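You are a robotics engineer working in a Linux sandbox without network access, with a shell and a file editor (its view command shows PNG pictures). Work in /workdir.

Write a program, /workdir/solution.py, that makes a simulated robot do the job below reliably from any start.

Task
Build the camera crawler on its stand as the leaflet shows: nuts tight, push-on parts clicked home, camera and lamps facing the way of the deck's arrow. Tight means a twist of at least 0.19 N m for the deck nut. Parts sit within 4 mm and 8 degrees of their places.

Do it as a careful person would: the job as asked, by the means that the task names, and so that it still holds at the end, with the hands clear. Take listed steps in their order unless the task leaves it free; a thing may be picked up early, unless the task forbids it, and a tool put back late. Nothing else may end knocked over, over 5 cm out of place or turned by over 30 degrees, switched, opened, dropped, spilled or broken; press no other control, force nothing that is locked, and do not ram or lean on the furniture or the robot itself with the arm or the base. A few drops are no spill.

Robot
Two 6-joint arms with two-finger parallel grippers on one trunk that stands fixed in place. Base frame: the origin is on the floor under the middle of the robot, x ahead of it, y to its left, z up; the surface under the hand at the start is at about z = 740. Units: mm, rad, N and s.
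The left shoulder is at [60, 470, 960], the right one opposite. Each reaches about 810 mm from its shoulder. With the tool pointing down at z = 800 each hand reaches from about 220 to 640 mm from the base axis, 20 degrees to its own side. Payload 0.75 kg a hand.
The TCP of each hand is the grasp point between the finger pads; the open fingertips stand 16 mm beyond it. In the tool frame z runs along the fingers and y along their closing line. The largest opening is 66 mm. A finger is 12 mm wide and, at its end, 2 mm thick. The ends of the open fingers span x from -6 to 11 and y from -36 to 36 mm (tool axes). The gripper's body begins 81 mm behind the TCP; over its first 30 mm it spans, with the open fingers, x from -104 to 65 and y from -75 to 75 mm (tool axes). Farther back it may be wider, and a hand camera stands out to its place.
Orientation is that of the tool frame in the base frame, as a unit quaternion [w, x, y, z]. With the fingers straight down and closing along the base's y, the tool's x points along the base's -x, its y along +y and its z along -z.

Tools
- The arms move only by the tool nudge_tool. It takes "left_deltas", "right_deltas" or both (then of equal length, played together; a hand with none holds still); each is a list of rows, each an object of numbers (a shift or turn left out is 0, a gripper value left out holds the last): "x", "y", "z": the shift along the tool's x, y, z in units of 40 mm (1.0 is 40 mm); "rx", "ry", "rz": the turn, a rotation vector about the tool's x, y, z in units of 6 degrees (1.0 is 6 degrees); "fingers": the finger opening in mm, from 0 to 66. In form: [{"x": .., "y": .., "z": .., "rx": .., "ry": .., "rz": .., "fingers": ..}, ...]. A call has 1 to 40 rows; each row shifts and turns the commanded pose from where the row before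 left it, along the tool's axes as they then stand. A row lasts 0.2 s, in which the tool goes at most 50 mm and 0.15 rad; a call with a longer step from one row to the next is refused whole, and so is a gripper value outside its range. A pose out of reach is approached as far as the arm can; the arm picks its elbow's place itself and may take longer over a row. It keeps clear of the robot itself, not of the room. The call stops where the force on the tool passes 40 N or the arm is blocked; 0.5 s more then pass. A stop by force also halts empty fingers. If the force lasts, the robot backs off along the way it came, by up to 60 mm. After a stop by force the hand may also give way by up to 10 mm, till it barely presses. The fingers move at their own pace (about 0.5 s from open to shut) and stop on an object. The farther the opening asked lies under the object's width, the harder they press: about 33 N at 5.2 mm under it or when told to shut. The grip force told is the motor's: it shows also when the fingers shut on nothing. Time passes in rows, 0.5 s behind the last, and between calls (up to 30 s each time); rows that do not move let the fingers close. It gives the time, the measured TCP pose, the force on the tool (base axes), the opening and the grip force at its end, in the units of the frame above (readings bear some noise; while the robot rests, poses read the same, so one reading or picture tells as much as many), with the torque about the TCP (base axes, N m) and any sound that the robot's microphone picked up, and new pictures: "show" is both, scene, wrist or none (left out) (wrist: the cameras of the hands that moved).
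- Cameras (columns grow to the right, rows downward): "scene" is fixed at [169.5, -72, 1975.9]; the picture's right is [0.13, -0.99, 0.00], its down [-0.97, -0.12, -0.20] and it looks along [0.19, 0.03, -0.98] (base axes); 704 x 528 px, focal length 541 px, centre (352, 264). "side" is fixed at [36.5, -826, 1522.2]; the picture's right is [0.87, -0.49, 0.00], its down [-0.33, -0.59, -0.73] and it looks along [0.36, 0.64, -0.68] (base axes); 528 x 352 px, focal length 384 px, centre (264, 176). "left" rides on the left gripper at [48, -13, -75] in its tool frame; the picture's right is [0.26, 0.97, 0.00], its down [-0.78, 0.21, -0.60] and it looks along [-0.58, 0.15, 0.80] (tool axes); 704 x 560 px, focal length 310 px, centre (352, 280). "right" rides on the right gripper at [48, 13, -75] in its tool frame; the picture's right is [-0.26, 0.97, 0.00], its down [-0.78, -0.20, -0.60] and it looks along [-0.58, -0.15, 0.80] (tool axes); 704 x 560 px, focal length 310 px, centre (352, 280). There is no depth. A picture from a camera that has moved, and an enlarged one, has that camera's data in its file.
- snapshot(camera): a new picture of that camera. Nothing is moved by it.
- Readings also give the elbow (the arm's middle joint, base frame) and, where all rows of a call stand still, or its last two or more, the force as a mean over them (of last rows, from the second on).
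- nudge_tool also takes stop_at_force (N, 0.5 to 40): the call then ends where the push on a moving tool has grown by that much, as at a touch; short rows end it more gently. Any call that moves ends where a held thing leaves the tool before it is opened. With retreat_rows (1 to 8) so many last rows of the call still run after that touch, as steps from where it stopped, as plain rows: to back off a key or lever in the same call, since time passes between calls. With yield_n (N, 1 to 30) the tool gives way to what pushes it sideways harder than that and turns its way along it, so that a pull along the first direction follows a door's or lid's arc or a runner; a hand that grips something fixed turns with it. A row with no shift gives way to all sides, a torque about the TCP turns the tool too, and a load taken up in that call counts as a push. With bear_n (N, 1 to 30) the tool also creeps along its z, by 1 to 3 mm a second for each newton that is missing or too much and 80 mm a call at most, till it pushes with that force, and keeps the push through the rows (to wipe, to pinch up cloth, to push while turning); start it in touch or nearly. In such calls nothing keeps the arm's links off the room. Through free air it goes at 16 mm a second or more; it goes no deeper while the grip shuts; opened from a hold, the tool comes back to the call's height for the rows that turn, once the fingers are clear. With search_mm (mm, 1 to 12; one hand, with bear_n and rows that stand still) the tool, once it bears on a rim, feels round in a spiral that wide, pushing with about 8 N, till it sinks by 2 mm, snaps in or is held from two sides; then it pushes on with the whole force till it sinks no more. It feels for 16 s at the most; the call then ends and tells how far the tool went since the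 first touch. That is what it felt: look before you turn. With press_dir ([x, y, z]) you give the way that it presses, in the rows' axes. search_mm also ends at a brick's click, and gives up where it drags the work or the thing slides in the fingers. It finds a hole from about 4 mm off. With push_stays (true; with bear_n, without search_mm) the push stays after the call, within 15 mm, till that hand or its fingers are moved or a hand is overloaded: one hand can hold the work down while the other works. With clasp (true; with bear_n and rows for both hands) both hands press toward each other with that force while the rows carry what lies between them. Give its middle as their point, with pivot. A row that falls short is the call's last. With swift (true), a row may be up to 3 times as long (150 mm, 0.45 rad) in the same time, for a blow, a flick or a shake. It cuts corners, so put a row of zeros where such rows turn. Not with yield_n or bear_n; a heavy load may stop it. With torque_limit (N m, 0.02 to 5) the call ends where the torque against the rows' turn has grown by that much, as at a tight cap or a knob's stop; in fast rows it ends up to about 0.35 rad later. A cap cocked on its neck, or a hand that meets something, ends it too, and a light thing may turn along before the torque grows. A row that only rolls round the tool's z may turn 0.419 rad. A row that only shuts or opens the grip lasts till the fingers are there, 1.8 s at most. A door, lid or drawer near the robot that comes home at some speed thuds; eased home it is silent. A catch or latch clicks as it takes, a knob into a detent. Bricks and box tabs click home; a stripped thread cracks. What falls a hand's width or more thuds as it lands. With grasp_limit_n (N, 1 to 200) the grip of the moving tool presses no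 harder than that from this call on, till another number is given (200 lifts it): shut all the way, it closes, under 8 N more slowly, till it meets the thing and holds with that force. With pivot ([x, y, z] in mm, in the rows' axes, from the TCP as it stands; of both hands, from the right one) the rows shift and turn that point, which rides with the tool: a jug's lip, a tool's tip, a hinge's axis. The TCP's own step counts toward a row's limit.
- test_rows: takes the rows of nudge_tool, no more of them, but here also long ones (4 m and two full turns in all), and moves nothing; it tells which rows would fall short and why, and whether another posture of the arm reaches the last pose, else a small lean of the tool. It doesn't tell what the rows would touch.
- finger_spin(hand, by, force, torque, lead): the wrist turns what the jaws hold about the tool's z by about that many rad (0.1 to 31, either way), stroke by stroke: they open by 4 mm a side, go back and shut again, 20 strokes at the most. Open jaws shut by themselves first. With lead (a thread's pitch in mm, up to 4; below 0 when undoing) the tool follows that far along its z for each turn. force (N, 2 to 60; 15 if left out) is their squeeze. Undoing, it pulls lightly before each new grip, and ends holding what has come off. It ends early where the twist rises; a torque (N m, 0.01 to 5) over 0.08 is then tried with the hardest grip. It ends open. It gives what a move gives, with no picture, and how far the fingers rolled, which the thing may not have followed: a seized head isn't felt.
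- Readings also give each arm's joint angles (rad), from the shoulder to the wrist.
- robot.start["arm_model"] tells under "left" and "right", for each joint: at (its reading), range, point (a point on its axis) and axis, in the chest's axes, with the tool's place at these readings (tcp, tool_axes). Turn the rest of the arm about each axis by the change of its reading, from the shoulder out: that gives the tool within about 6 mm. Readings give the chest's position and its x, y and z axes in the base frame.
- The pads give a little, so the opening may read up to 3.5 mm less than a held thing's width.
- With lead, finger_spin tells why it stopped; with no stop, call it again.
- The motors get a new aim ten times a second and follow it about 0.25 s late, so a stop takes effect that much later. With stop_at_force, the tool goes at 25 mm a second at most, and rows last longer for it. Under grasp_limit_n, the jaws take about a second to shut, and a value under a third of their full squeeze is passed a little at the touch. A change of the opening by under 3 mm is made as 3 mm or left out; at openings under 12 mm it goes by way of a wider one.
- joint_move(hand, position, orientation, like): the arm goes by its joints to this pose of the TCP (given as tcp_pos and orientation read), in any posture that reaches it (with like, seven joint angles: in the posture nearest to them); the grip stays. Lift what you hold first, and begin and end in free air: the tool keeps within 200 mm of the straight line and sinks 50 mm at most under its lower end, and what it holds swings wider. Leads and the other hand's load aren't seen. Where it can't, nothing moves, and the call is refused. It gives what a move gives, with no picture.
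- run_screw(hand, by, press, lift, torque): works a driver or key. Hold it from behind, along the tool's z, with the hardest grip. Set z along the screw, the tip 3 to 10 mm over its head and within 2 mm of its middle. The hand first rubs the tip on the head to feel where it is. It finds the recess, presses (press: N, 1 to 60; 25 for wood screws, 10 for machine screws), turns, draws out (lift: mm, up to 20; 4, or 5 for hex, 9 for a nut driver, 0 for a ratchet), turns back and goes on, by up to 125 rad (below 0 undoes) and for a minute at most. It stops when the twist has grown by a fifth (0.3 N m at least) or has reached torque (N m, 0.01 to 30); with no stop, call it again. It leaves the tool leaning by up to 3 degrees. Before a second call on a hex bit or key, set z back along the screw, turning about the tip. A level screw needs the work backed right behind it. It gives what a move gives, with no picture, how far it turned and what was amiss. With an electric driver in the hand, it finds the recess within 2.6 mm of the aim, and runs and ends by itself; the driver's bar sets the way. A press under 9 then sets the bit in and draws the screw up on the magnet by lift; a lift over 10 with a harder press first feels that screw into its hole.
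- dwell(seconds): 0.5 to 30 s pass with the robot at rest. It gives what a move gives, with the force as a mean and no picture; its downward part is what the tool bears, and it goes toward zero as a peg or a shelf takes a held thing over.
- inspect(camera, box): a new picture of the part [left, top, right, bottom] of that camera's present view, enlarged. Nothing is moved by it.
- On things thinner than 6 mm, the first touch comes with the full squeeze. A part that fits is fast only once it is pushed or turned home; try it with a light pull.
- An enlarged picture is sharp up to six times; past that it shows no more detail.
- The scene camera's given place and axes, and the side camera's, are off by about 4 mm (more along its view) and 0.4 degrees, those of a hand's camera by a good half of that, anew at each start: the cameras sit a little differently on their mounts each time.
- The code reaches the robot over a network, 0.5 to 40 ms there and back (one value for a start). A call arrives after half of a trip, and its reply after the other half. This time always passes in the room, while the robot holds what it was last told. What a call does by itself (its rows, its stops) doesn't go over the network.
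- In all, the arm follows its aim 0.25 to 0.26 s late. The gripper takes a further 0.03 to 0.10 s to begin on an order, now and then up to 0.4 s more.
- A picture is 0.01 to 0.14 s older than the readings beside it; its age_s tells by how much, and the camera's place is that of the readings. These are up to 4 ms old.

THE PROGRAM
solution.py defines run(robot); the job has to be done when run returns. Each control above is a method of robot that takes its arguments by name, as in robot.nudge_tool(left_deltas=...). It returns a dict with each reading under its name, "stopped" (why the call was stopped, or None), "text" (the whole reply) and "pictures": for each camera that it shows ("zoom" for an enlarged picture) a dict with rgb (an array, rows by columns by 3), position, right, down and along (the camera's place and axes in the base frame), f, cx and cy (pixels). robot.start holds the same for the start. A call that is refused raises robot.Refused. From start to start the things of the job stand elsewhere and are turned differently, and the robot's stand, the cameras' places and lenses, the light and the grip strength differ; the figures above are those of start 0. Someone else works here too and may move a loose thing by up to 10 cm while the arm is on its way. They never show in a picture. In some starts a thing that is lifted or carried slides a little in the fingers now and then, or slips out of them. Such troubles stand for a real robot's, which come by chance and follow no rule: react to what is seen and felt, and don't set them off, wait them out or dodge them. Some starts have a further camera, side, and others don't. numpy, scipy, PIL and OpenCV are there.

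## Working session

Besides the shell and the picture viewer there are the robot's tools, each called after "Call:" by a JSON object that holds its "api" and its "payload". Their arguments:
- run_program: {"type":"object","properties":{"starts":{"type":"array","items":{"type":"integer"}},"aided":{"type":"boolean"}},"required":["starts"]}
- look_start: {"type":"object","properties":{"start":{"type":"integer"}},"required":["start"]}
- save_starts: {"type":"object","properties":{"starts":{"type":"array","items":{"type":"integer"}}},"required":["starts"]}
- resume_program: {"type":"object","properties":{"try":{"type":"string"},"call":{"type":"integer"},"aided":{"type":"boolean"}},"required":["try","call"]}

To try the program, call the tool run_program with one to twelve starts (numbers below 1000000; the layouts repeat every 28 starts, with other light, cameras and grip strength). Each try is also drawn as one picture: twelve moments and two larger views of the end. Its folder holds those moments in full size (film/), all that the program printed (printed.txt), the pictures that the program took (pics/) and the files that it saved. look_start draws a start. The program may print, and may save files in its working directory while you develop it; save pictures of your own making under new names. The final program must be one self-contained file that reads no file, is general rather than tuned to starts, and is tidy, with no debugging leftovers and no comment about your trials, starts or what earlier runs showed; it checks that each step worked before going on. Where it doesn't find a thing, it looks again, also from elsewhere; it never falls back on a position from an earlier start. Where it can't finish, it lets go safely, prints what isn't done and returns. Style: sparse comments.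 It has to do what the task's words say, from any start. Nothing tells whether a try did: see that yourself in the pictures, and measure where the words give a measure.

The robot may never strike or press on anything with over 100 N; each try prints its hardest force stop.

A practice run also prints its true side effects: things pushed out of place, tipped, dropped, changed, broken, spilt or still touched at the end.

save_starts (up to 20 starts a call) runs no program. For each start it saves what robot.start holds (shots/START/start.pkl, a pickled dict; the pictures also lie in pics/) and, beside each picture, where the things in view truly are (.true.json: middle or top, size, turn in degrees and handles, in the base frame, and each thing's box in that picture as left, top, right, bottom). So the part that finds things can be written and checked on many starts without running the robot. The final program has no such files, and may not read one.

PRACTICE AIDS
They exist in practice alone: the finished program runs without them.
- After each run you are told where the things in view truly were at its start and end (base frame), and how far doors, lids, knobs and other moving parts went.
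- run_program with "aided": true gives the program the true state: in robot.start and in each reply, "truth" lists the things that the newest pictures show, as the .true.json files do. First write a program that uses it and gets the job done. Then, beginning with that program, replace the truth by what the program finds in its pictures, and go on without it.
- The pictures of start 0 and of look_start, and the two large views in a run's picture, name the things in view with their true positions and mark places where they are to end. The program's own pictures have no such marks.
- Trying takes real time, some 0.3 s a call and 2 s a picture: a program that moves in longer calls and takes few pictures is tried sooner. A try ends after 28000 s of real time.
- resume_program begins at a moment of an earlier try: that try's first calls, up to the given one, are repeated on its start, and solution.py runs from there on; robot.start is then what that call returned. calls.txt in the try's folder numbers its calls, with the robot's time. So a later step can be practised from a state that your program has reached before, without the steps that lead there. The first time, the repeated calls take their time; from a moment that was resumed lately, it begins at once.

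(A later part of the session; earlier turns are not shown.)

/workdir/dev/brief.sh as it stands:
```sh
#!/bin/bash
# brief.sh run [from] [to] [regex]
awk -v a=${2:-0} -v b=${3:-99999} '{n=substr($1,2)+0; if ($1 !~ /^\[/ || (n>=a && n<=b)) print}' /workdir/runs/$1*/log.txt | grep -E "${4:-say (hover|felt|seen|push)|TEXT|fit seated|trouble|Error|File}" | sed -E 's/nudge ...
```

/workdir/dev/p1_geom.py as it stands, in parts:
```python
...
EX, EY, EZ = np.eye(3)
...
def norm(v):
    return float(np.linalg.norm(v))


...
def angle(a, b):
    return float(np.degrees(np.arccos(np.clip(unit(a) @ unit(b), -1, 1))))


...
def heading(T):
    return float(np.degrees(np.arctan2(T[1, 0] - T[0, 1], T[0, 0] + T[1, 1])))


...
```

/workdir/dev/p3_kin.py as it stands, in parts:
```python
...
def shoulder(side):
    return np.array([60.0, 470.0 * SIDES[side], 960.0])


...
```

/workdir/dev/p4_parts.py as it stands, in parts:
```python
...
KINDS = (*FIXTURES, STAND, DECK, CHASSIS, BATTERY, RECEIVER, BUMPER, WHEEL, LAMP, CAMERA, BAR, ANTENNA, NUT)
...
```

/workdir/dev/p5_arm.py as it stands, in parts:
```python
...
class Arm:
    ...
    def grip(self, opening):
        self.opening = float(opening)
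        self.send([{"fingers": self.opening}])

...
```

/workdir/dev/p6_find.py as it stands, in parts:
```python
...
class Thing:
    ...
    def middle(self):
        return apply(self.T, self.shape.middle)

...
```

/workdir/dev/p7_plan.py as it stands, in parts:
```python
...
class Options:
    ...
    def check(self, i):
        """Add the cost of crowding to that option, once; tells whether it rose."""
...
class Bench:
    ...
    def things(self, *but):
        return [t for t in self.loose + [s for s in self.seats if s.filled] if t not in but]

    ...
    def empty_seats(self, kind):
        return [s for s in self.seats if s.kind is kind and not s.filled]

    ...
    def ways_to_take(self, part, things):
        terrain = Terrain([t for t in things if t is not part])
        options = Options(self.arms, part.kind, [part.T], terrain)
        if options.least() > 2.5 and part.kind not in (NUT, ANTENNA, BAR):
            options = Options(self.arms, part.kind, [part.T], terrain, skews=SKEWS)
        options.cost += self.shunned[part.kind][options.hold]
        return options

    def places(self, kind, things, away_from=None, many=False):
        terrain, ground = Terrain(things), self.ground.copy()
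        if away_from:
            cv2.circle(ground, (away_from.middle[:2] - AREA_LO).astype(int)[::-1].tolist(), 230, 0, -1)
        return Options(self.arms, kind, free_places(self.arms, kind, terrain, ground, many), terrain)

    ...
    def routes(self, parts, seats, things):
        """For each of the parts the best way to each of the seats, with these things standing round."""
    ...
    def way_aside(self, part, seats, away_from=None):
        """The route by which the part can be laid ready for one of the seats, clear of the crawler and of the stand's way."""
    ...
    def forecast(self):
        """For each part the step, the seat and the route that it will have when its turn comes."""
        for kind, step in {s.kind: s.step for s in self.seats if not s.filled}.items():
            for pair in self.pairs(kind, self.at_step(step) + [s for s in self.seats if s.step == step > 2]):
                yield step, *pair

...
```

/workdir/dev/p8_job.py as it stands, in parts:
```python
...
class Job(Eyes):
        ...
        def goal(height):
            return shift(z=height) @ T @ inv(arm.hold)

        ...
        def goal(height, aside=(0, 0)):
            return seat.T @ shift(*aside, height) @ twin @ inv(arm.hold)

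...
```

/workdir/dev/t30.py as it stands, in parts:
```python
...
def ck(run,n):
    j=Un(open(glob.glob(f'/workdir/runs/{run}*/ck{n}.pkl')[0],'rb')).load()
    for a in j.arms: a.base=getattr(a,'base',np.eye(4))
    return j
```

```bash
cd /workdir/dev; cat t30.py show.py t36.py; ./brief.sh 040_start1017 500 620 "." 170 | head -70; grep -E "snags|station" /workdir/runs/040_start1017/log.txt
```

```text
from lib import *
R=None; src=open('/workdir/dev/dev.py').read(); exec(src[src.index('class Un'):src.index('def trace')])
np.set_printoptions(precision=2, suppress=True, linewidth=200)
def ck(run,n):
    j=Un(open(glob.glob(f'/workdir/runs/{run}*/ck{n}.pkl')[0],'rb')).load()
    for a in j.arms: a.base=getattr(a,'base',np.eye(4))
    return j
# show.py run [tags] [from] [to] [size] [cols]: overlay of the logged fits
from lib import *
R=None; src=open('/workdir/dev/dev.py').read(); exec(src[src.index('class Un'):src.index('def trace')])
def fits(run):
    f=open(glob.glob(f'/workdir/runs/{run}*/fits.pkl')[0],'rb'); out=[]
    while True:
        try: d=Un(f).load()
        except EOFError: return out
        d['view']=View(cv2.imdecode(d['jpg'],1),d['f'],*d['centre'],d['T']); out.append(d)
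if __name__=='__main__':
    a=sys.argv[1:]+[None]*6; tags=(a[1] or 'all').split(','); lo,hi=int(a[2] or 0),int(a[3] or 99999); size=int(a[4] or 330); ims=[]
    for d in fits(a[0]):
        if ('all' in tags or d['tag'] in tags) and lo<=d['n']<=hi and d['view'].size[0]>8:
            ims.append(draw(d['view'],d['kind'].shape,d['found'].T,d['others'],pad=40,size=size,text=f"{d['n']} {d['tag']} {d['found'].score:.2f} {d['found'].count:.0f}"))
    print(len(ims)); save(tile(ims[:40],int(a[5] or 1500//size)))
from lib import *
s,k=sys.argv[1:3]
d=pickle.load(open(f'/tmp/gap{s}_{k}.pkl','rb'))
b=Bench([A('left'),A('right')]); b.ground=np.load(f'/tmp/ground{s}.npy'); b.loose=[Thing(KINDS[k],T) for k,T in d['loose']]; b.plan_for(d['st'])
t=b.loose[d['i']]
for x,f in zip(b.seats,d['filled']): x.filled=f
seats=[x for x in b.seats if x.kind is t.kind]
def tl(T): return round(angle(T[:3,2],-EZ))
def show(name,o):
    for i in range(len(o.cost)): o.check(i)
    k=np.flatnonzero(np.isfinite(o.cost)); print(name,len(o.cost),len(k),sorted({(int(o.arm[i]),int(o.grip[i]),tl(o.tool[i])) for i in k})[:14])
    return set(o.hold[k])
for x in seats:
    print(x.middle,[round(norm((x.middle-shoulder(a.side))[:2])) for a in b.arms]); g=show('goal',b.goal([x]))
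st=show('start',b.ways_to_take(t,b.things())); pl=show('places',b.places(t.kind,b.things(t)))
print(g&st,g&pl,len(st&pl))
 1.4 2.43 1.28] [[ -9.07 3.29 3.08 22.38 -8.34 10.65]
 0.73 2.41 1.5 7.47 0.69 0.37 1.53 1.65 0.98 2.5 1.26 0.65 1.84 2.53 1.12 0.39 0.97] [[ -9.76 3.45 3.01 22.38 -8.24 10.46]
 1.87 3.17 1.07 0.83 1.41 1.24 0.96 4.22 0.41 1.64 1.44 6.48 0.75 0.56 1.22 1.19 0.92 1.73 1.17 0.9 1.51 2.36 1.4 0.9 1.11] [[ -10.06 3.55 3.54 22.26 -8.39 10.03]
[501] CHECKPOINT 3 clock 953.0 real 677 cpu 138
[503] fit base chassis 0.71 572 [-1.5 1.6 -0.8 0. -0. -0.1]
[504] fit seated wheel unit 0.56 221 [-0.5 -1. -1.3 -0.5 -0.4 0.2]
[505] truth [('stand', 432.0, 74.0, -148.0, 0, [740.0, 796.0]), ('chassis', 432.0, 74.0, -148.0, 0, [786.0, 847.0]), ('unit', 520.0, 81.0, 32.0, 0, [772.0, 848.0])] model
[505] CHECKPOINT 3 clock 955.5 real 682 cpu 139
[508] fit look wheel unit 0.57 230 [ 0.2 0.6 0.6 -1.6 -1.3 -0.5]
[515] pinch 23.40 24.00 [ 0.4 -0.4 0.6 -0.1 -0.2 -0.2]
[518] fit held wheel unit 0.44 143 [-1. -0.1 1.8 -0.2 0.9 -0.1]
[519] fit heldfar wheel unit 0.57 129 [-0.5 1.5 -0.1 -1.7 -0. -0.7]
[521] fit held wheel unit 0.59 125 [ 0.2 0.2 -0.1 -0.2 0.5 -0.2]
[522] fit base chassis 0.72 252 [-0.4 -1.6 -0.1 0. 0.1 0. ]
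[527] fit held wheel unit 0.60 125 [ 0.1 0.1 -0.1 0.1 0.1 -0.1]
[528] fit base chassis 0.72 314 [-0.2 0. -0.3 -0. 0. 0. ]
[528] RELERR wheel unit [-0.1 -0.8 -0.7] tool [ 0.7 -0.6 0.6] base [-2.6 2. -0.4]
[532] CHECKPOINT 3 clock 997.7 real 700 cpu 142
[532] hover wheel unit [ 1.3 0.7 21.7 0.3 0.2 0.2]
[533] down wheel unit [ 1.3 0.9 15.6 0.4 -0. -0.3]
[534] down wheel unit [ 0.1 0.5 15.3 0.3 0.1 -0.2]
[535] TEXT : [-1.8, -1.3, -14.2] | : SANK
[535] felt wheel unit [-0.3 1.4 1.5 0.5 -1.2 0.1]
[536] fit held wheel unit 0.58 102 [ 1.6 -0.2 -0.4 0.5 3. 0.2]
[536] seen wheel unit [-1.6 0.4 1.4 -1.4 1.2 -0.4]
[541] anchor [-0.1 0.2 -1.2 0.1 0. 0.2] [ -3. -24. -3. -3. -6. 3.]
[541] CHECKPOINT 4 clock 1015.0 real 707 cpu 142
[543] fit base chassis 0.84 325 [ 0.8 -0.5 0. -0. -0. -0.7]
[544] fit seated wheel unit 0.57 232 [-0.3 0.8 -1.3 0.5 0.7 -0.2]
[545] truth [('stand', 432.0, 74.0, -148.0, 0, [740.0, 796.0]), ('chassis', 432.0, 74.0, -148.0, 0, [786.0, 847.0]), ('unit', 345.0, 68.0, -149.0, 0, [772.0, 848.0])] mod
[545] CHECKPOINT 4 clock 1020.5 real 711 cpu 143
[547] fit look wheel unit 0.58 267 [ 0.7 0.9 0.1 -0.2 -0.4 -0.4]
[549] fit look wheel unit 0.65 242 [-1.5 -1.2 0.6 0.3 0.8 0.3]
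[549] TROUBLE the wheel unit can't be got at @ ['advance', 'fit_next', 'take', 'approach'] 
[564] fit stays chassis 0.70 813 [ 0.2 0.7 0.9 -0.4 -0. 0.2]
[564] fit stays deck 0.45 622 [ 0.1 0.4 -0.9 -0.4 0.3 0.1]
[564] fit stays battery 0.59 206 [ 0.1 -0. 0.3 0.1 -0.1 0.1]
[564] fit stays receiver 0.61 140 [ 0.1 -0.1 0.7 0.1 -0.1 0. ]
[564] fit stays bumper 0.78 155 [0.1 0.5 1.1 0.4 0.1 0. ]
[564] fit stays bumper 0.79 154 [ 1.9 -1.3 -0.3 -0. 0.1 0.2]
[564] fit stays lamp 0.54 84 [ 0.7 0.7 -1.1 0. 0.2 -0.9]
[564] fit stays lamp 0.69 99 [-0.2 -0.4 -1.2 -1.1 0.3 -0.2]
[564] fit stays mast camera 0.67 236 [ 0.8 -2. -2.6 0.5 0. 0.1]
[564] fit stays roll bar 0.69 170 [ 0.1 0. 0.4 -0.2 -0.1 -0.1]
[564] fit stays roll bar 0.62 165 [ 0. -0. -0. -0. -0. 0.1]
[564] fit stays antenna 0.69 38 [-0. -0.3 0. -0.4 0. -0. ]
[564] fit stays antenna 0.69 39 [-0. -0.3 0. -0.4 0. -0. ]
[564] fit stays deck nut 0.77 82 [ 0.4 -1.8 -1.1 0.5 0.7 -0. ]
[564] fit stays deck nut 0.81 82 [-0.2 -0.2 -1. -0.6 0.3 -0. ]
[564] survey [('leaf', [793.0, 158.0, 867.0]), ('part', [498.0, -197.0, 756.0]), ('boar', [498.0, 448.0, 749.0]), ('stan', [435.0, 71.0, 768.0]), ('deck', [562.0, 382.0, 
[566] fit look wheel unit 0.53 289 [-0.6 1. 0.2 -0.1 -0.5 -0.9]
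[568] fit look wheel unit 0.55 240 [-0.3 -1. 0.5 0.1 0.1 0.5]
[568] TROUBLE the wheel unit can't be got at @ ['advance', 'fit_next', 'take', 'approach'] 
[583] fit stays chassis 0.70 811 [ 0.2 0.7 0.9 -0.4 -0. 0.2]
[583] fit stays deck 0.45 622 [ 0.1 0.4 -1. -0.4 0.3 0.1]
[583] fit stays battery 0.59 206 [ 0.1 -0. 0.3 0.1 -0.1 0.1]
[583] fit stays receiver 0.61 140 [ 0.1 -0.1 0.7 0.1 -0.1 0. ]
[583] fit stays bumper 0.78 155 [0.1 0.5 1.1 0.4 0.1 0. ]
[583] fit stays bumper 0.79 154 [ 1.9 -1.3 -0.3 -0. 0. 0.2]
[583] fit stays lamp 0.54 84 [ 0.7 0.7 -1.1 0. 0.1 -0.9]
[583] fit stays lamp 0.69 99 [-0.2 -0.3 -1.1 -1.1 0.3 -0.1]
[583] fit stays mast camera 0.67 235 [ 0.8 -2. -2.6 0.5 0. 0.1]
[583] fit stays roll bar 0.68 170 [ 0.1 -0. 0.4 -0.2 -0.1 -0.1]
[583] fit stays roll bar 0.63 165 [ 0. -0.1 -0.1 -0. -0. 0.1]
[583] fit stays antenna 0.69 38 [-0. -0.3 -0. -0.4 0. -0. ]
[583] fit stays antenna 0.68 39 [-0. -0.3 0.1 -0.4 0. -0. ]
[583] fit stays deck nut 0.77 82 [ 0.5 -1.8 -1.1 0.5 0.6 -0. ]
[583] fit stays deck nut 0.81 82 [-0.2 -0.2 -1. -0.5 0.3 -0. ]
[583] survey [('leaf', [793.0, 158.0, 867.0]), ('part', [498.0, -197.0, 756.0]), ('boar', [498.0, 448.0, 749.0]), ('stan', [435.0, 71.0, 768.0]), ('deck', [562.0, 382.0, 
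[585] fit look wheel unit 0.52 290 [-0.8 0.8 0.1 -0.2 -0.5 -0.9]
[70] station [414.7  76.6] 50.85 86.41 86.41
[70] say snags [np.int64(0)]
```

View /workdir/runs/040_start1017/film.png

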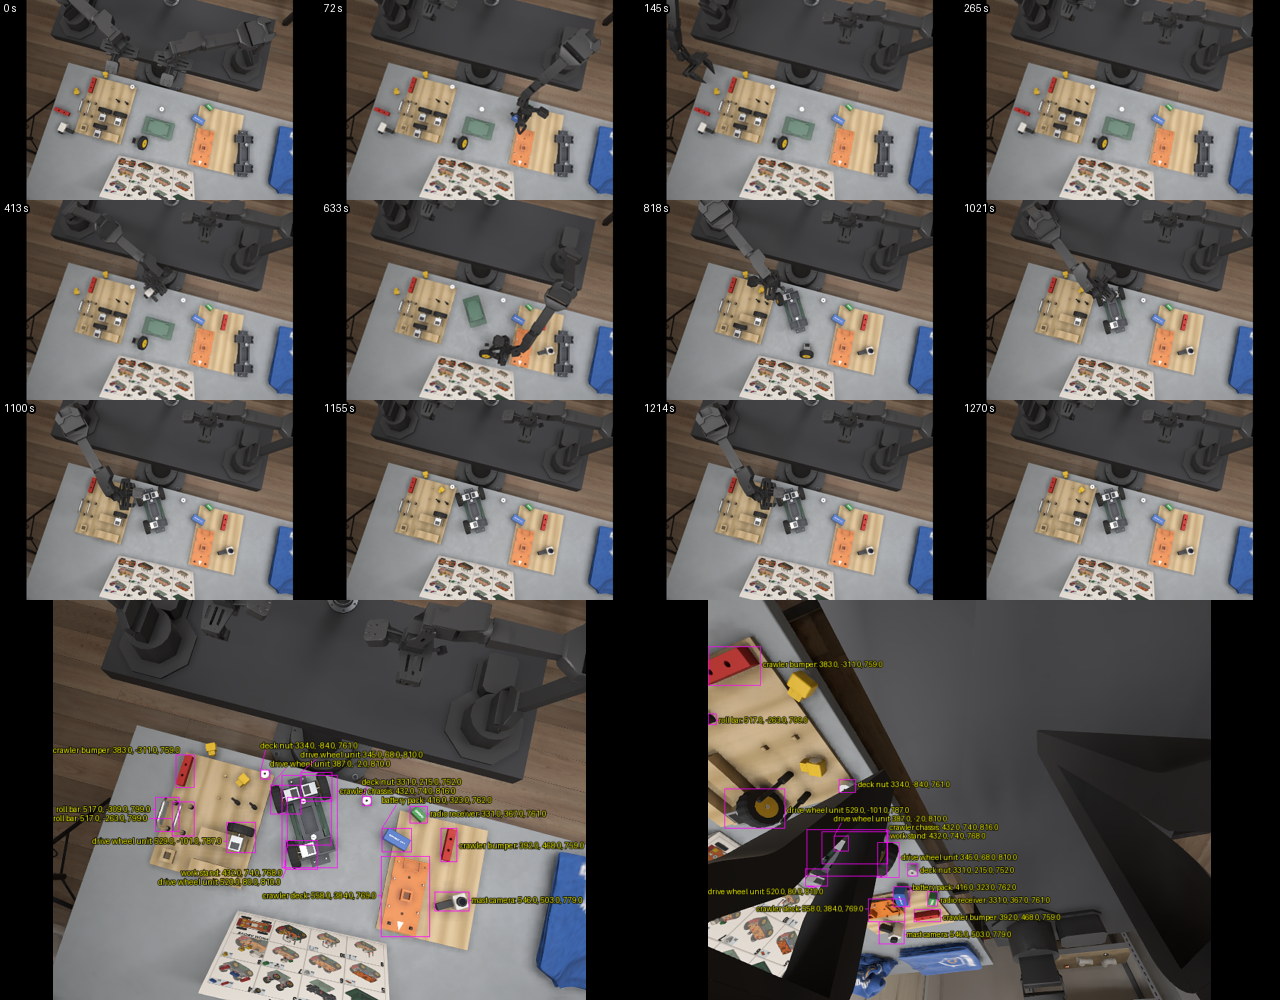

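```bash
cd /workdir/dev; cat lib.py; cat > t50.py <<'E'
from t30 import *
import time
run,n,kn=sys.argv[1],int(sys.argv[2]),sys.argv[3]
b=ck(run,n); kind=next(k for k in KINDS if k.name.startswith(kn))
def tl(T): return round(angle(T[:3,2],-EZ))
def show(name,o):
    for i in range(len(o.cost)): o.check(i)
    k=np.flatnonzero(np.isfinite(o.cost)); print(name,len(o.cost),len(k),sorted({(int(o.arm[i]),int(o.grip[i]),tl(o.tool[i])) for i in k})[:24])
    return set(o.hold[k])
for t in [t for t in b.parts if t.kind is kind]:
  print('PART',t.middle,t.T[2,:3],t.votes,t.sure)
  for x in b.empty_seats(kind):
    print(x.middle,[round(norm((x.middle-shoulder(a.side))[:2])) for a in b.arms]); g=show('goal',b.goal([x]))
    t0=time.time(); r=b.routes([t],[x],b.things())[0][0]; print('route',r and (r.cost,r.relays,r.pick.arm.side,r.pick.grip,r.put.part[:3,3]),time.time()-t0)
  st=show('start',b.ways_to_take(t,b.things())); P=b.places(t.kind,b.things(t)); pl=show('places',P)
  print(g&st,g&pl,len(st&pl))
  print(sorted({tuple(p[:3,3].round(-1)[:2].tolist()) for p in P.part}))
E
python3 t50.py 040_start1017 545 wheel; grep -E "^\[54[6-9]\]" /workdir/runs/040_start1017/log.txt
```

```text
from util import *
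import time,pickle,sys
def trace(*a): pass
def use(*ps):
    for p in ps: f=glob.glob(f'/workdir/dev/p{p}_*.py')[0]; exec(compile(open(f).read(),f,'exec'),globals())
use(*sorted(os.path.basename(f)[1] for f in glob.glob('/workdir/dev/p[1-9]_*.py')))
NAME={'work stand':STAND,'crawler chassis':CHASSIS,'crawler deck':DECK,'drive wheel unit':WHEEL,'battery pack':BATTERY,'crawler bumper':BUMPER,'radio receiver':RECEIVER,'mast camera':CAMERA,'deck nut':NUT,'roll bar':BAR}
def scene(s):
    d=sorted(glob.glob(f'/workdir/runs/*_start{s}/truth.json'))[0][:-11]; w=load(d+'/pics/002_scene.png'); g=white_balance(View.of(w))
    tiles=[View.of(load(f)) for f in sorted(glob.glob(d+'/pics/*zoom.png'))]
    return mosaic(View.of(w,g),[t for t in tiles if abs(t.f/tiles[0].f-1)<.01]),json.load(open(d+'/truth.json'))
def pic(v): return dict(rgb=v.rgb,f=v.f,cx=v.centre[0],cy=v.centre[1],position=v.T[:3,3],right=v.T[:3,0],down=v.T[:3,1],along=v.T[:3,2])
def draw(view,shape,T,others=(),pad=14,size=300,text=None):
    line=outline(view,shape,T,others,3000); uv=view.pixels(apply(T,line.points))
    if not len(uv): return np.zeros((10,10,3),np.uint8)
    lo=np.maximum(uv.min(0)-pad,0).astype(int); hi=np.minimum(uv.max(0)+pad,view.size).astype(int); k=size/max(hi-lo)
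    im=cv2.resize(view.rgb[lo[1]:hi[1],lo[0]:hi[0]],None,fx=k,fy=k,interpolation=cv2.INTER_CUBIC)
    im=(255*(np.arange(256)/255)**0.8).astype(np.uint8)[im]
    for p in (uv-lo)*k-0.5: cv2.circle(im,tuple((p*16).astype(int)),10,(255,0,255),-1,cv2.LINE_AA,4)
    if text: cv2.putText(im,text,(2,12),0,.42,(0,0,255),1)
    return im
class A:
    def __init__(s,side): s.side=side; s.offsets=np.zeros(6); s.base=np.eye(4)
    forward=Arm.forward; inverse=Arm.inverse
def found(s):
    th=[Thing(KINDS[k],T) for k,T in pickle.load(open(f'/tmp/found{s}.pkl','rb'))]
    d=sorted(glob.glob(f'/workdir/runs/*_start{s}/truth.json'))[0][:-11]; eye=np.array(json.load(open(d+'/pics/002_scene.json'))['position'])
    ter=Terrain([t for t in th if t.kind in FIXTURES])
    for t in th:
        if t.kind not in FIXTURES:
            T=settled(t.kind,t.T,ter,eye); t.flat=T is not t.T
            if t.flat: t.T=T
    return th
PART [ 531.75 -102.75  786.  ] [ 0. -0.  1.] [ 0.57 -0.29  0.    0.  ] False
[480.73 147.11 810.01] [530, 747]
goal 38 30 [(0, 6, 15), (0, 7, 15), (0, 8, 0), (0, 9, 0), (0, 10, 15), (0, 20, 30), (0, 22, 15), (0, 23, 15), (0, 24, 0), (0, 25, 0), (0, 27, 15), (0, 128, 15), (0, 129, 15), (0, 130, 0), (0, 131, 0), (0, 132, 15), (0, 133, 15), (0, 134, 15), (0, 135, 15), (0, 136, 30), (0, 137, 30), (0, 138, 45), (0, 139, 45), (0, 140, 45)]
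route None 1.3888263702392578
start 16 16 [(1, 4, 30), (1, 6, 15), (1, 7, 15), (1, 20, 30), (1, 22, 15), (1, 23, 15), (1, 66, 15), (1, 67, 15), (1, 128, 15), (1, 129, 15), (1, 130, 0), (1, 131, 0), (1, 194, 45), (1, 196, 30), (1, 198, 15), (1, 199, 15)]
places 11459 11173 [(0, 4, 4), (0, 6, 11), (0, 7, 11), (0, 8, 26), (0, 9, 26), (0, 10, 41), (0, 10, 75), (0, 11, 41), (0, 12, 60), (0, 13, 56), (0, 13, 60), (0, 14, 45), (0, 15, 45), (0, 16, 30), (0, 17, 30), (0, 20, 4), (0, 22, 11), (0, 23, 11), (0, 24, 26), (0, 25, 26), (0, 26, 41), (0, 26, 75), (0, 27, 41), (0, 28, 60)]
set() {np.int64(128), np.int64(129), np.int64(130), np.int64(131), np.int64(132), np.int64(133), np.int64(6), np.int64(7), np.int64(8), np.int64(9), np.int64(10), np.int64(134), np.int64(135), np.int64(136), np.int64(137), np.int64(138), np.int64(139), np.int64(140), np.int64(141), np.int64(20), np.int64(22), np.int64(23), np.int64(24), np.int64(25), np.int64(27), np.int64(194), np.int64(196), np.int64(197), np.int64(198), np.int64(199)} 16
[(400.0, 200.0), (400.0, 210.0), (410.0, 190.0), (410.0, 200.0), (410.0, 210.0), (410.0, 220.0), (420.0, 190.0), (420.0, 200.0), (420.0, 220.0), (430.0, 190.0), (430.0, 200.0), (430.0, 210.0), (430.0, 220.0), (440.0, -440.0), (440.0, -430.0), (440.0, -420.0), (450.0, -450.0), (450.0, -440.0), (450.0, -430.0), (450.0, -420.0), (460.0, -450.0), (460.0, -440.0), (460.0, -420.0), (470.0, -440.0), (470.0, -430.0), (470.0, -420.0), (480.0, 230.0), (480.0, 240.0), (480.0, 250.0), (490.0, 230.0), (490.0, 240.0), (490.0, 250.0), (500.0, -440.0), (500.0, -430.0), (500.0, -420.0), (500.0, 230.0), (500.0, 240.0), (500.0, 250.0), (510.0, -450.0), (510.0, -440.0), (510.0, -430.0), (510.0, -420.0), (520.0, -450.0), (520.0, -440.0), (520.0, -420.0), (530.0, -440.0), (530.0, -430.0),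 (530.0, -420.0), (540.0, 230.0), (540.0, 240.0), (540.0, 250.0), (550.0, 230.0), (550.0, 240.0), (550.0, 250.0), (560.0, -440.0), (560.0, -430.0), (560.0, -420.0), (560.0, 230.0), (560.0, 240.0), (560.0, 250.0), (570.0, -450.0), (570.0, -440.0), (570.0, -430.0), (570.0, -420.0), (580.0, -450.0), (580.0, -440.0), (580.0, -420.0), (590.0, -440.0), (590.0, -430.0), (590.0, -420.0), (600.0, 210.0), (600.0, 220.0), (600.0, 230.0), (600.0, 240.0), (610.0, 180.0), (610.0, 190.0), (610.0, 200.0), (610.0, 210.0), (610.0, 230.0), (610.0, 240.0), (620.0, -440.0), (620.0, -430.0), (620.0, -420.0), (620.0, 20.0), (620.0, 120.0), (620.0, 130.0), (620.0, 140.0), (620.0, 180.0), (620.0, 190.0), (620.0, 210.0), (620.0, 230.0), (620.0, 240.0), (630.0, -450.0), (630.0, -440.0), (630.0, -430.0), (630.0, -420.0), (630.0, -0.0), (630.0, 10.0), (630.0, 70.0), (630.0, 130.0), (630.0, 140.0), (630.0, 150.0), (630.0, 200.0), (630.0, 210.0), (640.0, -450.0), (640.0, -440.0), (640.0, -420.0), (640.0, -0.0), (640.0, 80.0), (640.0, 90.0), (640.0, 140.0), (640.0, 150.0), (640.0, 190.0), (640.0, 200.0), (650.0, -440.0), (650.0, -430.0), (650.0, -420.0), (650.0, 0.0), (650.0, 10.0), (650.0, 70.0), (650.0, 80.0), (650.0, 90.0), (650.0, 130.0), (650.0, 140.0), (660.0, 80.0)]
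[547] fit look wheel unit 0.58 267 [ 0.7  0.9  0.1 -0.2 -0.4 -0.4] at [ 548.5 -101.8  786.1] [ 0.6 -0.3  0.   0. ]
[549] fit look wheel unit 0.65 242 [-1.5 -1.2  0.6  0.3  0.8  0.3] at [ 547.  -103.1  786.7] [ 1.6 -0.3  0.  -0.7]
[549] TROUBLE the wheel unit can't be got at @ ['advance', 'fit_next', 'take', 'approach'] 
```

```bash
cd /workdir/dev; grep -E "^\[" /workdir/runs/040_start1017/log.txt | awk '{n=substr($1,2)+0; if (n>=70 && n<=505) print}' | grep -E "pinch|CHECK|station|snags|TROUB|fit look|drag" | sed -E 's/ +/ /g; s/\[[^]]*\] at/at/; s/clock.*//' | cut -c1-100
```

```text
[70] CHECKPOINT 0 
[70] station [414.7 76.6] 50.85 86.41 86.41
[70] say snags [np.int64(0)]
[70] CHECKPOINT 0 
[73] fit look deck nut 0.86 78 at [415.3 109.4 739.9] 
[79] pinch 22.10 24.60 [ 0.1 -0.2 0.6 -0.2 -0.1 0.1]
[93] CHECKPOINT 0 
[96] fit look bumper 0.76 152 at [ 574.7 -435.7 740.2] [0.6 0. ]
[104] pinch 20.00 22 [ 0.7 0.3 -0.3 -0.2 -0. 0.3]
[118] CHECKPOINT 0 
[121] fit look bumper 0.76 157 at [360.5 13. 739.6] [3.6 0. ]
[129] pinch 20.00 22 [ 0.4 -0.6 0. -0.4 -0.2 -0. ]
[142] CHECKPOINT 0 
[145] fit look mast camera 0.78 154 at [ 670.4 -332.8 760. ] 
[155] pinch 35.10 36 [ 1.4 -0. -0.4 0. -0.3 -0.3]
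[170] CHECKPOINT 0 
[173] fit look mast camera 0.81 184 at [376.4 73.5 759.4] 
[181] pinch 59.10 60 [ 0.4 0.1 -1.3 0.1 0. -0.1]
[193] CHECKPOINT 0 
[195] fit look mast camera 0.81 174 at [394.4 146.1 822.3] 
[202] pinch 39.00 40 [ 0.2 0.2 -0.1 0.1 0. 0. ]
[215] CHECKPOINT 0 
[215] CHECKPOINT 0 
[217] fit look stand 0.37 427 at [523.6 118.6 740.3] 
[228] pinch 7.20 7.20 [-0.3 0.2 2.6 -0. 0.1 -0.2]
[229] drag [-17.8 -6.9 3. 0.2 -0.1 -5.1] [ 5.1 8. -2.8] 7.30 18.91 [-78. 6. 9. -33. 11. 2.]
[231] drag [-18.8 -6.8 3.6 0.2 0.2 -5.3] [-7. 13.8 -2.7] 7.30 19.56 [-77. 7. 13. -35. 3. 2.]
[233] drag [-15.3 -4. 3.3 0.1 -0.4 -4.7] [-1.5 13. 0. ] 7.20 15.95 [-79. 12. 8. -37. 5. 2.]
[235] drag [-12.1 -2.7 3.2 -0.2 -0.4 -4.3] [11.8 3.8 0.2] 7.20 11.76 [-85. 15. 8. -38. 6. 3.]
[237] drag [-9.3 -2.5 3.3 -0.1 -0.3 -3.6] [19.7 -2.6 4.2] 7.20 8.95 [-90. 16. 13. -39. 3. 4.]
[239] drag [-11.1 -2.9 3.2 -0.3 -0.6 -3.9] [ 6.6 10.2 -0.1] 7.20 10.88 [-96. 21. 8. -40. 8. 4.]
[241] drag [-6.6 -2.1 3. -0.2 -0.4 -2.6] [13.3 6. 2.9] 7.20 6.04 [-104. 22. 10. -40. 9. 8.]
[243] drag [-12.3 -4.4 2.8 -0.1 -0.5 -4.5] [17.2 4.8 5.6] 7.20 11.98 [-109. 25. 9. -43. 10. 4.]
[245] drag [-7.2 -3.2 2.3 -0.2 -0.5 -2.4] [22.2 0.5 7. ] 7.30 6.04 [-115. 28. 8. -44. 14. 6.]
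[247] drag [-5.9 -3.2 1.9 0.1 -0.1 -2.1] [ 8.8 10.2 3.9] 7.20 4.16 [-121. 25. 17. -45. 8. 9.]
[249] drag [-17.7 -8.2 0.7 0.2 -0.2 -4.6] [ 4. 11.4 -0.8] 7.40 16.35 [-120. 28. 13. -49. 8. 4.]
[257] fit look stand 0.37 427 at [444. 85. 740.3] 
[257] CHECKPOINT 0 
[260] fit look stand 0.41 274 at [442.9 84.3 739.8] 
[271] pinch 7.20 7.20 [-0.6 -0.3 -0.5 -0.1 0.4 -0. ]
[272] drag [-13.5 -12.4 -0.4 0.4 0.3 -3.1] [13.5 10.7 -0.5] 7.20 17.58 [28. 9. 8. 9. 25. -2.]
[278] fit look stand 0.41 287 at [434.5 72.2 739.8] 
[278] CHECKPOINT 0 
[281] fit look wheel unit 0.70 190 at [622.6 21.2 760.8] [0.6 0. 0. 0. ]
[291] pinch 26.10 24.00 [ 1.1 1.6 -1.7 0.3 -0.5 0. ]
[305] CHECKPOINT 0 
[308] fit look lamp 0.69 71 at [ 426.4 -398.6 751.8] [ 0.5 -1.2 -0. -0.3]
[315] pinch 26.80 29 [ 0.7 0.6 0.5 0.2 -0.2 0.4]
[330] CHECKPOINT 0 
[330] CHECKPOINT 0 
[333] fit look chassis 0.72 674 at [534.6 604.5 746.3] 
[340] pinch 55.50 56 [ 0.4 0. -0.1 -0.2 -0.1 0.1]
[356] CHECKPOINT 0 
[365] CHECKPOINT 1 
[369] CHECKPOINT 1 
[372] fit look wheel unit 0.61 188 at [ 546.7 -191. 786.7] [ 0.6 -0.4 0. 0. ]
[381] pinch 33.30 34.00 [ 0.7 0.4 -2.2 -0.1 -0.2 0.3]
[396] CHECKPOINT 1 
[405] CHECKPOINT 2 
[427] CHECKPOINT 2 
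[431] CHECKPOINT 2 
[434] fit look wheel unit 0.59 259 at [612.4 191.8 760.8] [ 2.3 0. 0. -2.6]
[436] fit look wheel unit 0.57 230 at [612.8 191.9 760.5] [ 3.3 0. 0. -2.6]
[445] pinch 33.30 34.00 [ 0.2 -0.1 0.4 -0.1 -0.1 -0.1]
[457] CHECKPOINT 2 
[459] fit look wheel unit 0.59 236 at [480.4 655.3 760.8] [ 6.3 0. 0. -2.6]
[467] pinch 33.30 34.00 [-0.5 -0.4 -1.5 -0.1 0.1 0.1]
[479] CHECKPOINT 2 
[487] CHECKPOINT 3 
[501] CHECKPOINT 3 
[505] CHECKPOINT 3 
```

```bash
cd /workdir/dev; cat > t51.py <<'E'
from t30 import *
run=sys.argv[1]
for n in sys.argv[2:]:
    b=ck(run,int(n)); print('CK',n,b.station.T[:2,3],heading(b.station.T),b.tow is not None)
    for step,part,seat,r in b.forecast():
        if r is None or r.relays: 
            w=b.way_aside(part,[seat])
            print(' ',step,part.kind.name,part.middle.round(),'->',seat.middle.round(),r and (round(r.cost,1),r.relays,r.pick.arm.side,r.put.part[:3,3].round(),round(angle(r.put.tool[:3,2],-EZ))),'aside',w and (round(w.cost,1),w.relays))
E
python3 t51.py 040_start1017 215 278 330
```

```text
CK 215 [414.7  76.6] 50.85475556577857 True
  3 wheel unit [ 621. -191.  786.] -> [496. 111. 810.] (np.float64(18.5), 1, 'right', array([ 609., -425.,  761.]), 4) aside (np.float64(16.1), 2)
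  8 lamp [ 305. -259.  752.] -> [490. 122. 852.] (np.float64(18.4), 2, 'right', array([ 374., -141.,  761.]), 0) aside (np.float64(17.1), 2)
  8 lamp [ 443. -391.  752.] -> [443. 159. 852.] (np.float64(18.5), 2, 'right', array([ 374., -141.,  761.]), 0) aside (np.float64(17.2), 2)
CK 278 [434.48  72.15] 31.694683224989447 False
  3 wheel unit [ 532. -103.  786.] -> [523.  78. 809.] (np.float64(17.7), 1, 'right', array([ 607., -432.,  761.]), 11) aside (np.float64(17.7), 1)
  3 wheel unit [623.  36. 768.] -> [480. 148. 809.] None aside (np.float64(22.9), 1)
  8 lamp [ 443. -391.  752.] -> [490. 142. 851.] (np.float64(19.5), 2, 'right', array([ 386., -129.,  761.]), 0) aside (np.float64(12.2), 1)
  8 lamp [ 305. -259.  752.] -> [521.  90. 851.] (np.float64(20.3), 2, 'right', array([ 386., -129.,  761.]), 0) aside (np.float64(20.4), 2)
CK 330 [434.48  72.15] 31.694683224989447 False
  3 wheel unit [ 532. -103.  786.] -> [523.  78. 809.] (np.float64(17.5), 1, 'right', array([ 371., -413.,  761.]), 11) aside (np.float64(17.5), 1)
  8 lamp [ 305. -259.  752.] -> [521.  90. 851.] (np.float64(32.2), 2, 'right', array([ 583., -428.,  752.]), 0) aside (np.float64(21.0), 2)
```

```bash
cd /workdir/dev; cat > lg.sh <<'E'
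#!/bin/bash
# lg.sh run from to [exclude-regex] : compact log
grep -E "^\[" /workdir/runs/$1*/log.txt | awk -v a=$2 -v b=$3 '{n=substr($1,2)+0; if (n>=a && n<=b) print}' | grep -vE "${4:-fit stays|survey|truth|anchor|CHECKP|RELERR}" | sed -E 's/nudge_tool the (right|left) tool went since the first touch//; s/stopped in row [0-9]+ \((right|left) hand\)//; s/ say / /; s/it sank and bears again, or is held from two sides CMD=MEAS/SANK/; s/ +/ /g; s/\[ /[/g; s/ \]/]/g; s/ F \[[^]]*\] w ([0-9.]+) t [0-9]+/ w\1/; s/ fit / /; s/wheel unit/wheel/; s/@.*//' | cut -c1-${5:-130}
E
chmod +x lg.sh; ./lg.sh 040_start1018 165 360; ./lg.sh 040_start1018 495 640
```

```text
[172] look bumper 0.71 131 [-0.3 -0.7 -0.4 1.5 5.1 0.1] at [394.3 -363.6 747.4] [0.6 0.]
[180] pinch 20.50 22 [-0.8 1.2 -1. 0.1 0.2 -0.2]
[181] TEXT nudge_tool : the held thing left the tool CMD=MEAS
[181] TROUBLE the right arm was stopped: : the held thing left the tool; the commanded pose is now the measured one 
[197] look lamp 0.50 83 [-0.4 0.2 -0.2 0. 0. -0.7] at [346.8 -168.8 760.5] [0. -1.3 -0.1 -0.4]
[206] pinch 35.10 36 [-0.3 0.4 -1.6 0.7 0.2 -0.2]
[209] held lamp 0.54 61 [1.2 -0.3 -1. -0.1 0.3 -0.1] at [345.9 -166.2 810.] [0.6 -3.7 -0.5 -1.6]
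[211] held lamp 0.63 63 [1.2 -0.1 1.2 0. -0.5 -0.] at [346.2 448.8 793.5] [1.1 -4.7 -0.5 -1.6]
[222] look stand 0.39 337 [-1.2 0.5 -0.4 -0.2 0. -0.1] at [560.7 141.1 739.2] 
[230] TROUBLE the hand met something 
[245] look stand 0.40 344 [0.6 -0.3 0.8 -0. -0. 0.] at [561.3 140.8 740.] 
[251] pinch 7.30 7.20 [-0.4 -0.6 0.4 -0.3 -0.2 -0.2]
[252] drag [-14. -3.6 0.7 0.1 -0.5 -4.8] [5.7 9. 0.8] 7.30 13.80 [-78. 1. 17. -29. 13. -4.]
[253] tow stand 0.43 166 [2.3 -0.8 0. -0.3 -0.1 -2.] at [552.3 135.4 740.] 
[254] drag [-13. -2.8 0.7 0.3 -0.3 -3.9] [18.7 0.4 1.2] 7.60 12.83 [-81. -2. 24. -33. 9. -5.]
[255] tow stand 0.43 164 [2.3 -1.1 0.1 -0.4 -0.1 -2.] at [543.9 130.5 740.1] 
[256] drag [-14.3 -2.7 0.7 0.1 -0.4 -3.5] [10.5 7.3 1.4] 7.80 13.97 [-85. -1. 24. -35. 10. -7.]
[257] tow stand 0.43 166 [2.4 -1.5 0.1 -0.4 -0. -2.5] at [534.4 124.9 740.1] 
[258] drag [-17.1 -2.7 0.6 -0. -0.2 -3.3] [7.4 10.8 0.7] 7.80 16.73 [-87. 2. 18. -35. 14. -10.]
[259] tow stand 0.42 166 [2.5 -1.6 0. -0.4 0. -2.9] at [522.4 118.8 740.] 
[260] drag [-15.1 -2.4 0.3 0. -0.3 -2.6] [19.5 3.3 1.6] 7.80 14.57 [-92. 4. 15. -36. 16. -11.]
[261] tow stand 0.42 165 [1.5 -1.1 -0. -0.3 0. -1.8] at [510.8 113.7 740.] 
[262] drag [-12.3 -2.3 0.3 -0. -0.3 -1.8] [10. 9.7 2.3] 7.60 12.01 [-96. 5. 14. -37. 18. -12.]
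[263] tow stand 0.44 165 [1.4 -0.7 -0.1 -0.3 0.1 -1.5] at [501.3 109.5 739.9] 
[264] drag [-16.5 -4.9 0.3 -0.1 0.1 -1.8] [14.4 6.8 1.2] 7.30 16.63 [-99. 6. 11. -36. 19. -12.]
[265] tow stand 0.43 164 [0.4 0.2 -0.1 -0.3 0. -0.1] at [486.5 103.3 739.9] 
[266] drag [-16.3 -4.8 0.1 0.3 -0.2 -1.5] [10.6 11.2 1.] 7.60 16.55 [-100. 8. 9. -39. 20. -10.]
[267] tow stand 0.44 162 [0.8 0.1 -0.1 -0.3 0.1 -0.8] at [472.2 97.2 739.9] 
[268] drag [-18.4 -6.6 -0.2 0.3 0.2 -1.8] [12.7 8.8 1.1] 7.30 18.89 [-101. 7. 11. -41. 15. -12.]
[269] tow stand 0.44 162 [0.5 1.3 -0.1 -0.3 0.1 -0.1] at [455.3 90.7 739.9] 
[270] drag [-14.4 -6.4 -0.3 0.3 0.2 -1.] [10.3 12. 3.8] 7.30 14.83 [-101. 6. 13. -42. 12. -10.]
[271] tow stand 0.44 161 [0.4 1.5 -0.1 -0.3 0.1 0.] at [441.8 85. 739.9] 
[272] drag [-14.6 -7.5 -0.6 -0.2 0.2 -0.6] [14. 8.3 2.6] 7.30 15.32 [-101. 5. 13. -40. 13. -9.]
[273] tow stand 0.43 158 [0.5 2.4 -0. -0.4 0.1 0.6] at [428.1 79.3 740.] 
[274] drag [-15.4 -6.5 -0.4 0.1 -0.1 -0.9] [13.4 7.7 1.9] 7.30 15.29 [-101. 6. 10. -41. 14. -11.]
[275] tow stand 0.43 158 [0.6 2.2 -0. -0.4 0.1 0.2] at [413.9 74.2 740.] 
[276] drag [-14.4 -8.5 -0.5 0.1 -0. 0.1] [10.5 11.4 2.2] 7.30 14.94 [-102. 7. 8. -42. 15. -7.]
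[277] tow stand 0.44 157 [0.2 3.3 0. -0.4 0.1 0.9] at [400. 68.6 740.] 
[278] drag [-6.8 -5.4 -0.7 0.1 0. 0.2] [12.2 10.7 1.1] 7.30 6.68 [-104. 6. 9. -42. 15. -7.]
[279] tow stand 0.44 155 [0.8 3.4 0. -0.4 0.1 0.4] at [393.9 66.8 740.] 
[280] drag [-9. -7.6 -0.8 0.3 -0. 0.4] [11.7 10.5 2.] 7.30 8.94 [-107. 6. 7. -44. 14. -11.]
[281] tow stand 0.44 153 [1. 4.7 0.1 -0.4 0.1 0.6] at [386. 64. 740.1] 
[286] look stand 0.40 334 [-0.5 -0.3 -0.1 0.2 0. -0.1] at [385.4 63.7 739.9] 
[289] look mast camera 0.76 175 [-0.1 0.1 -0.3 -0.1 0. 0.3] at [588.7 -329. 759.7] 
[298] pinch 59.10 60 [-0.2 -0.1 0. -0. -0. 0.]
[301] held mast camera 0.79 129 [0.3 0.2 -1.2 0.1 0.2 -0.1] at [585.2 -329.1 807.7] 
[304] held mast camera 0.79 129 [-0. 0. -0.2 0. 0. 0.] at [546.7 39.9 790.9] 
[314] look mast camera 0.80 167 [0.6 2.4 -0.4 0.3 -0.1 -0.1] at [548.1 38.4 759.6] 
[321] TROUBLE the hand met something 
[336] look mast camera 0.79 164 [-0.6 -2.6 0.1 -0.1 0.1 -2.7] at [547.5 35.8 759.6] 
[346] pinch 35.90 36 [-0.1 -0.6 -2.4 -0.2 -0. 0.2]
[349] held mast camera 0.85 127 [3.6 1. -0.5 -1.5 -0.8 3.] at [545.2 34.3 807.3] 
[350] TROUBLE the mast camera slipped out 
[497] look wheel 0.51 240 [-0.3 2.1 0. -0.2 0.5 1.1] at [636.8 -97.5 786.] [0.6 0. 0. 0.]
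[508] pinch 23.50 24.00 [1.2 0.6 5.7 0.3 -0.2 -0.3]
[511] held wheel 0.51 164 [3.5 0.3 4.4 -0. 1.5 0.8] at [633.4 -103.6 818.5] [1.6 0. 0. -0.9]
[512] TEXT nudge_tool : the held thing left the tool CMD=MEAS
[512] TROUBLE the right arm was stopped: : the held thing left the tool; the commanded pose is now the measured one 
[528] look wheel 0.53 187 [-0.7 0.3 -0. -0.3 -0.2 -0.1] at [397.2 -266.9 769.8] [0.6 0. 0. 0.]
[535] pinch 23.50 24.00 [-0.1 -0.3 0.4 0.2 -0.1 0.3]
[538] held wheel 0.75 146 [-0.4 0.4 2.5 0.5 2.5 0.9] at [403.9 -272.2 818.] [1.6 0. 0. 0.]
[540] held wheel 0.73 144 [-1. -0.1 -0.8 0.2 -2.6 -0.] at [372.3 136.1 869.5] [2.6 0. 0. 0.]
[541] base chassis 0.76 209 [0.5 -0.1 -0.7 -0. 0.1 0.1] at [386.4 64. 785.3] 
[546] held wheel 0.74 141 [-0. 0. 0.1 -0. -0.1 -0.] at [380.2 145.8 830.] [3.6 0. 0. 0.]
[547] base chassis 0.76 214 [-0.1 0.1 -0.2 -0.1 0. 0.] at [386.3 64.1 785.8] 
[551] hover wheel [-1.2 1.4 20.9 0.7 0.4 0.2] w23.50
[552] down wheel [2.2 0.9 16.3 0.7 -0.5 -0.2] w23.50
[553] down wheel [1. -0.4 13. 0.2 -0.3 0.2] w23.50
[554] down wheel [2. 0.9 13.2 0.5 -0.3 -0.3] w23.50
[555] TEXT : [1.4, 4.0, -2.5]
[555] felt wheel [4.7 8. 12. 2.7 -1.2 0.5] w23.50
[556] held wheel 0.73 140 [1. 0.1 -0.5 -0.1 0.9 -0.3] at [385.9 154.4 822.4] [4.6 0. 0. 0.]
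[556] seen wheel [4.9 8.6 13. 3.5 -1.6 0.7] w23.50
[561] held wheel 0.73 142 [-0.1 0.1 0.3 -0. 0.5 -0.1] at [377.7 136.5 875.] [5.6 0. 0. 0.]
[562] base chassis 0.75 186 [-0.7 -0.9 -0.3 -0. 0. -0.5] at [385.6 63.2 785.7] 
[567] held wheel 0.73 143 [0. -0. 0.1 0. -0. 0.] at [380.9 145.1 831.3] [6.6 0. 0. 0.]
[568] base chassis 0.75 208 [0. -0.1 -0.3 -0.1 0. 0.] at [385.6 63.1 785.7] 
[572] hover wheel [0.7 1.1 20. 0.2 -0. 0.1] w23.50
[573] down wheel [0.7 0.7 14.9 0.2 -0. 0.] w23.50
[574] down wheel [0.6 -0. 10.8 0.1 0. -0.1] w23.50
[575] down wheel [0.3 0.5 4.9 -0. 0.1 0.] w23.50
[576] down wheel [1.1 0.7 -0.9 -0.1 -0.2 0.1] w23.50
[577] held wheel 0.73 135 [0. -0.1 -0.1 -0. -0.3 0.] at [382. 145.9 808.3] [7.6 0. 0. 0.]
[577] seen wheel [1.1 0.7 -0.8 -0.5 -0.1 0.] w23.50
[583] base chassis 0.82 328 [0.3 1. -0.5 -0.1 0. -0.1] at [385.9 64.1 785.5] 
[584] seated wheel 0.56 233 [0.2 0.5 -0.1 0.7 -1.4 -1.] at [382.4 146.4 809.4] [0. 0. 0. 0.]
[587] look wheel 0.40 201 [-0.5 0.6 -1.3 1. 0.9 -1.] at [599.2 -127.5 768.5] [0. 0. 0. 0.]
[589] look wheel 0.40 211 [-1.9 0.5 1.6 -0. 1.3 4.2] at [597.3 -127. 770.1] [0. 0. 0. 0.]
[591] look wheel 0.42 210 [-0.4 -1.1 -0.2 -0.3 0.4 0.4] at [596.9 -128. 769.9] [0. 0. 0. 0.]
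[593] look wheel 0.41 189 [1.1 0.9 -1.2 -0.2 -1.8 1.3] at [598.1 -127.2 768.7] [0. 0. 0. 0.]
[593] TROUBLE the wheel can't be got at 
[608] look wheel 0.34 215 [1.3 2.2 -1. 0.3 0.9 -3.2] at [601.1 -125.9 768.8] [0. 0. 0. 0.]
[610] look wheel 0.39 214 [-1.6 -2.2 -0. -0.6 -0. -4.3] at [599.4 -128.1 768.8] [0. 0. 0. 0.]
[612] look wheel 0.38 234 [-0. -1.9 1.1 -1.1 0.2 -1.4] at [599.4 -130. 769.9] [0. 0. 0. 0.]
[614] look wheel 0.42 215 [0.4 -0.4 0.1 -0.7 0.2 -15.] at [599.8 -130.4 770.] [0. 0. 0. 0.]
[614] TROUBLE the wheel can't be got at 
[629] look wheel 0.37 203 [-0.2 1.3 -1. 0.3 0.8 1.6] at [599.6 -126.7 768.7] [0. 0. 0. 0.]
[631] look wheel 0.42 214 [-2.5 -0.5 1.2 0.5 2. 0.2] at [597.1 -127.2 769.9] [0. 0. 0. 0.]
[633] look wheel 0.38 209 [2.4 -0.3 -1.3 -0.3 -1.6 -0.5] at [599.5 -127.5 768.6] [0. 0. 0. 0.]
[635] look wheel 0.38 200 [-0.3 -0.2 -0.2 0.3 -0.3 -1.3] at [599.2 -127.7 768.4] [0. 0. 0. 0.]
[635] TROUBLE the wheel can't be got at 
```

```bash
cd /workdir/dev; python3 show.py 040_start1018 look,held 495 515 370 4 ; cp ../pics/m.png ../pics/m1.png; python3 show.py 040_start1018 look 585 615 370 4
```

```text
2
8
```

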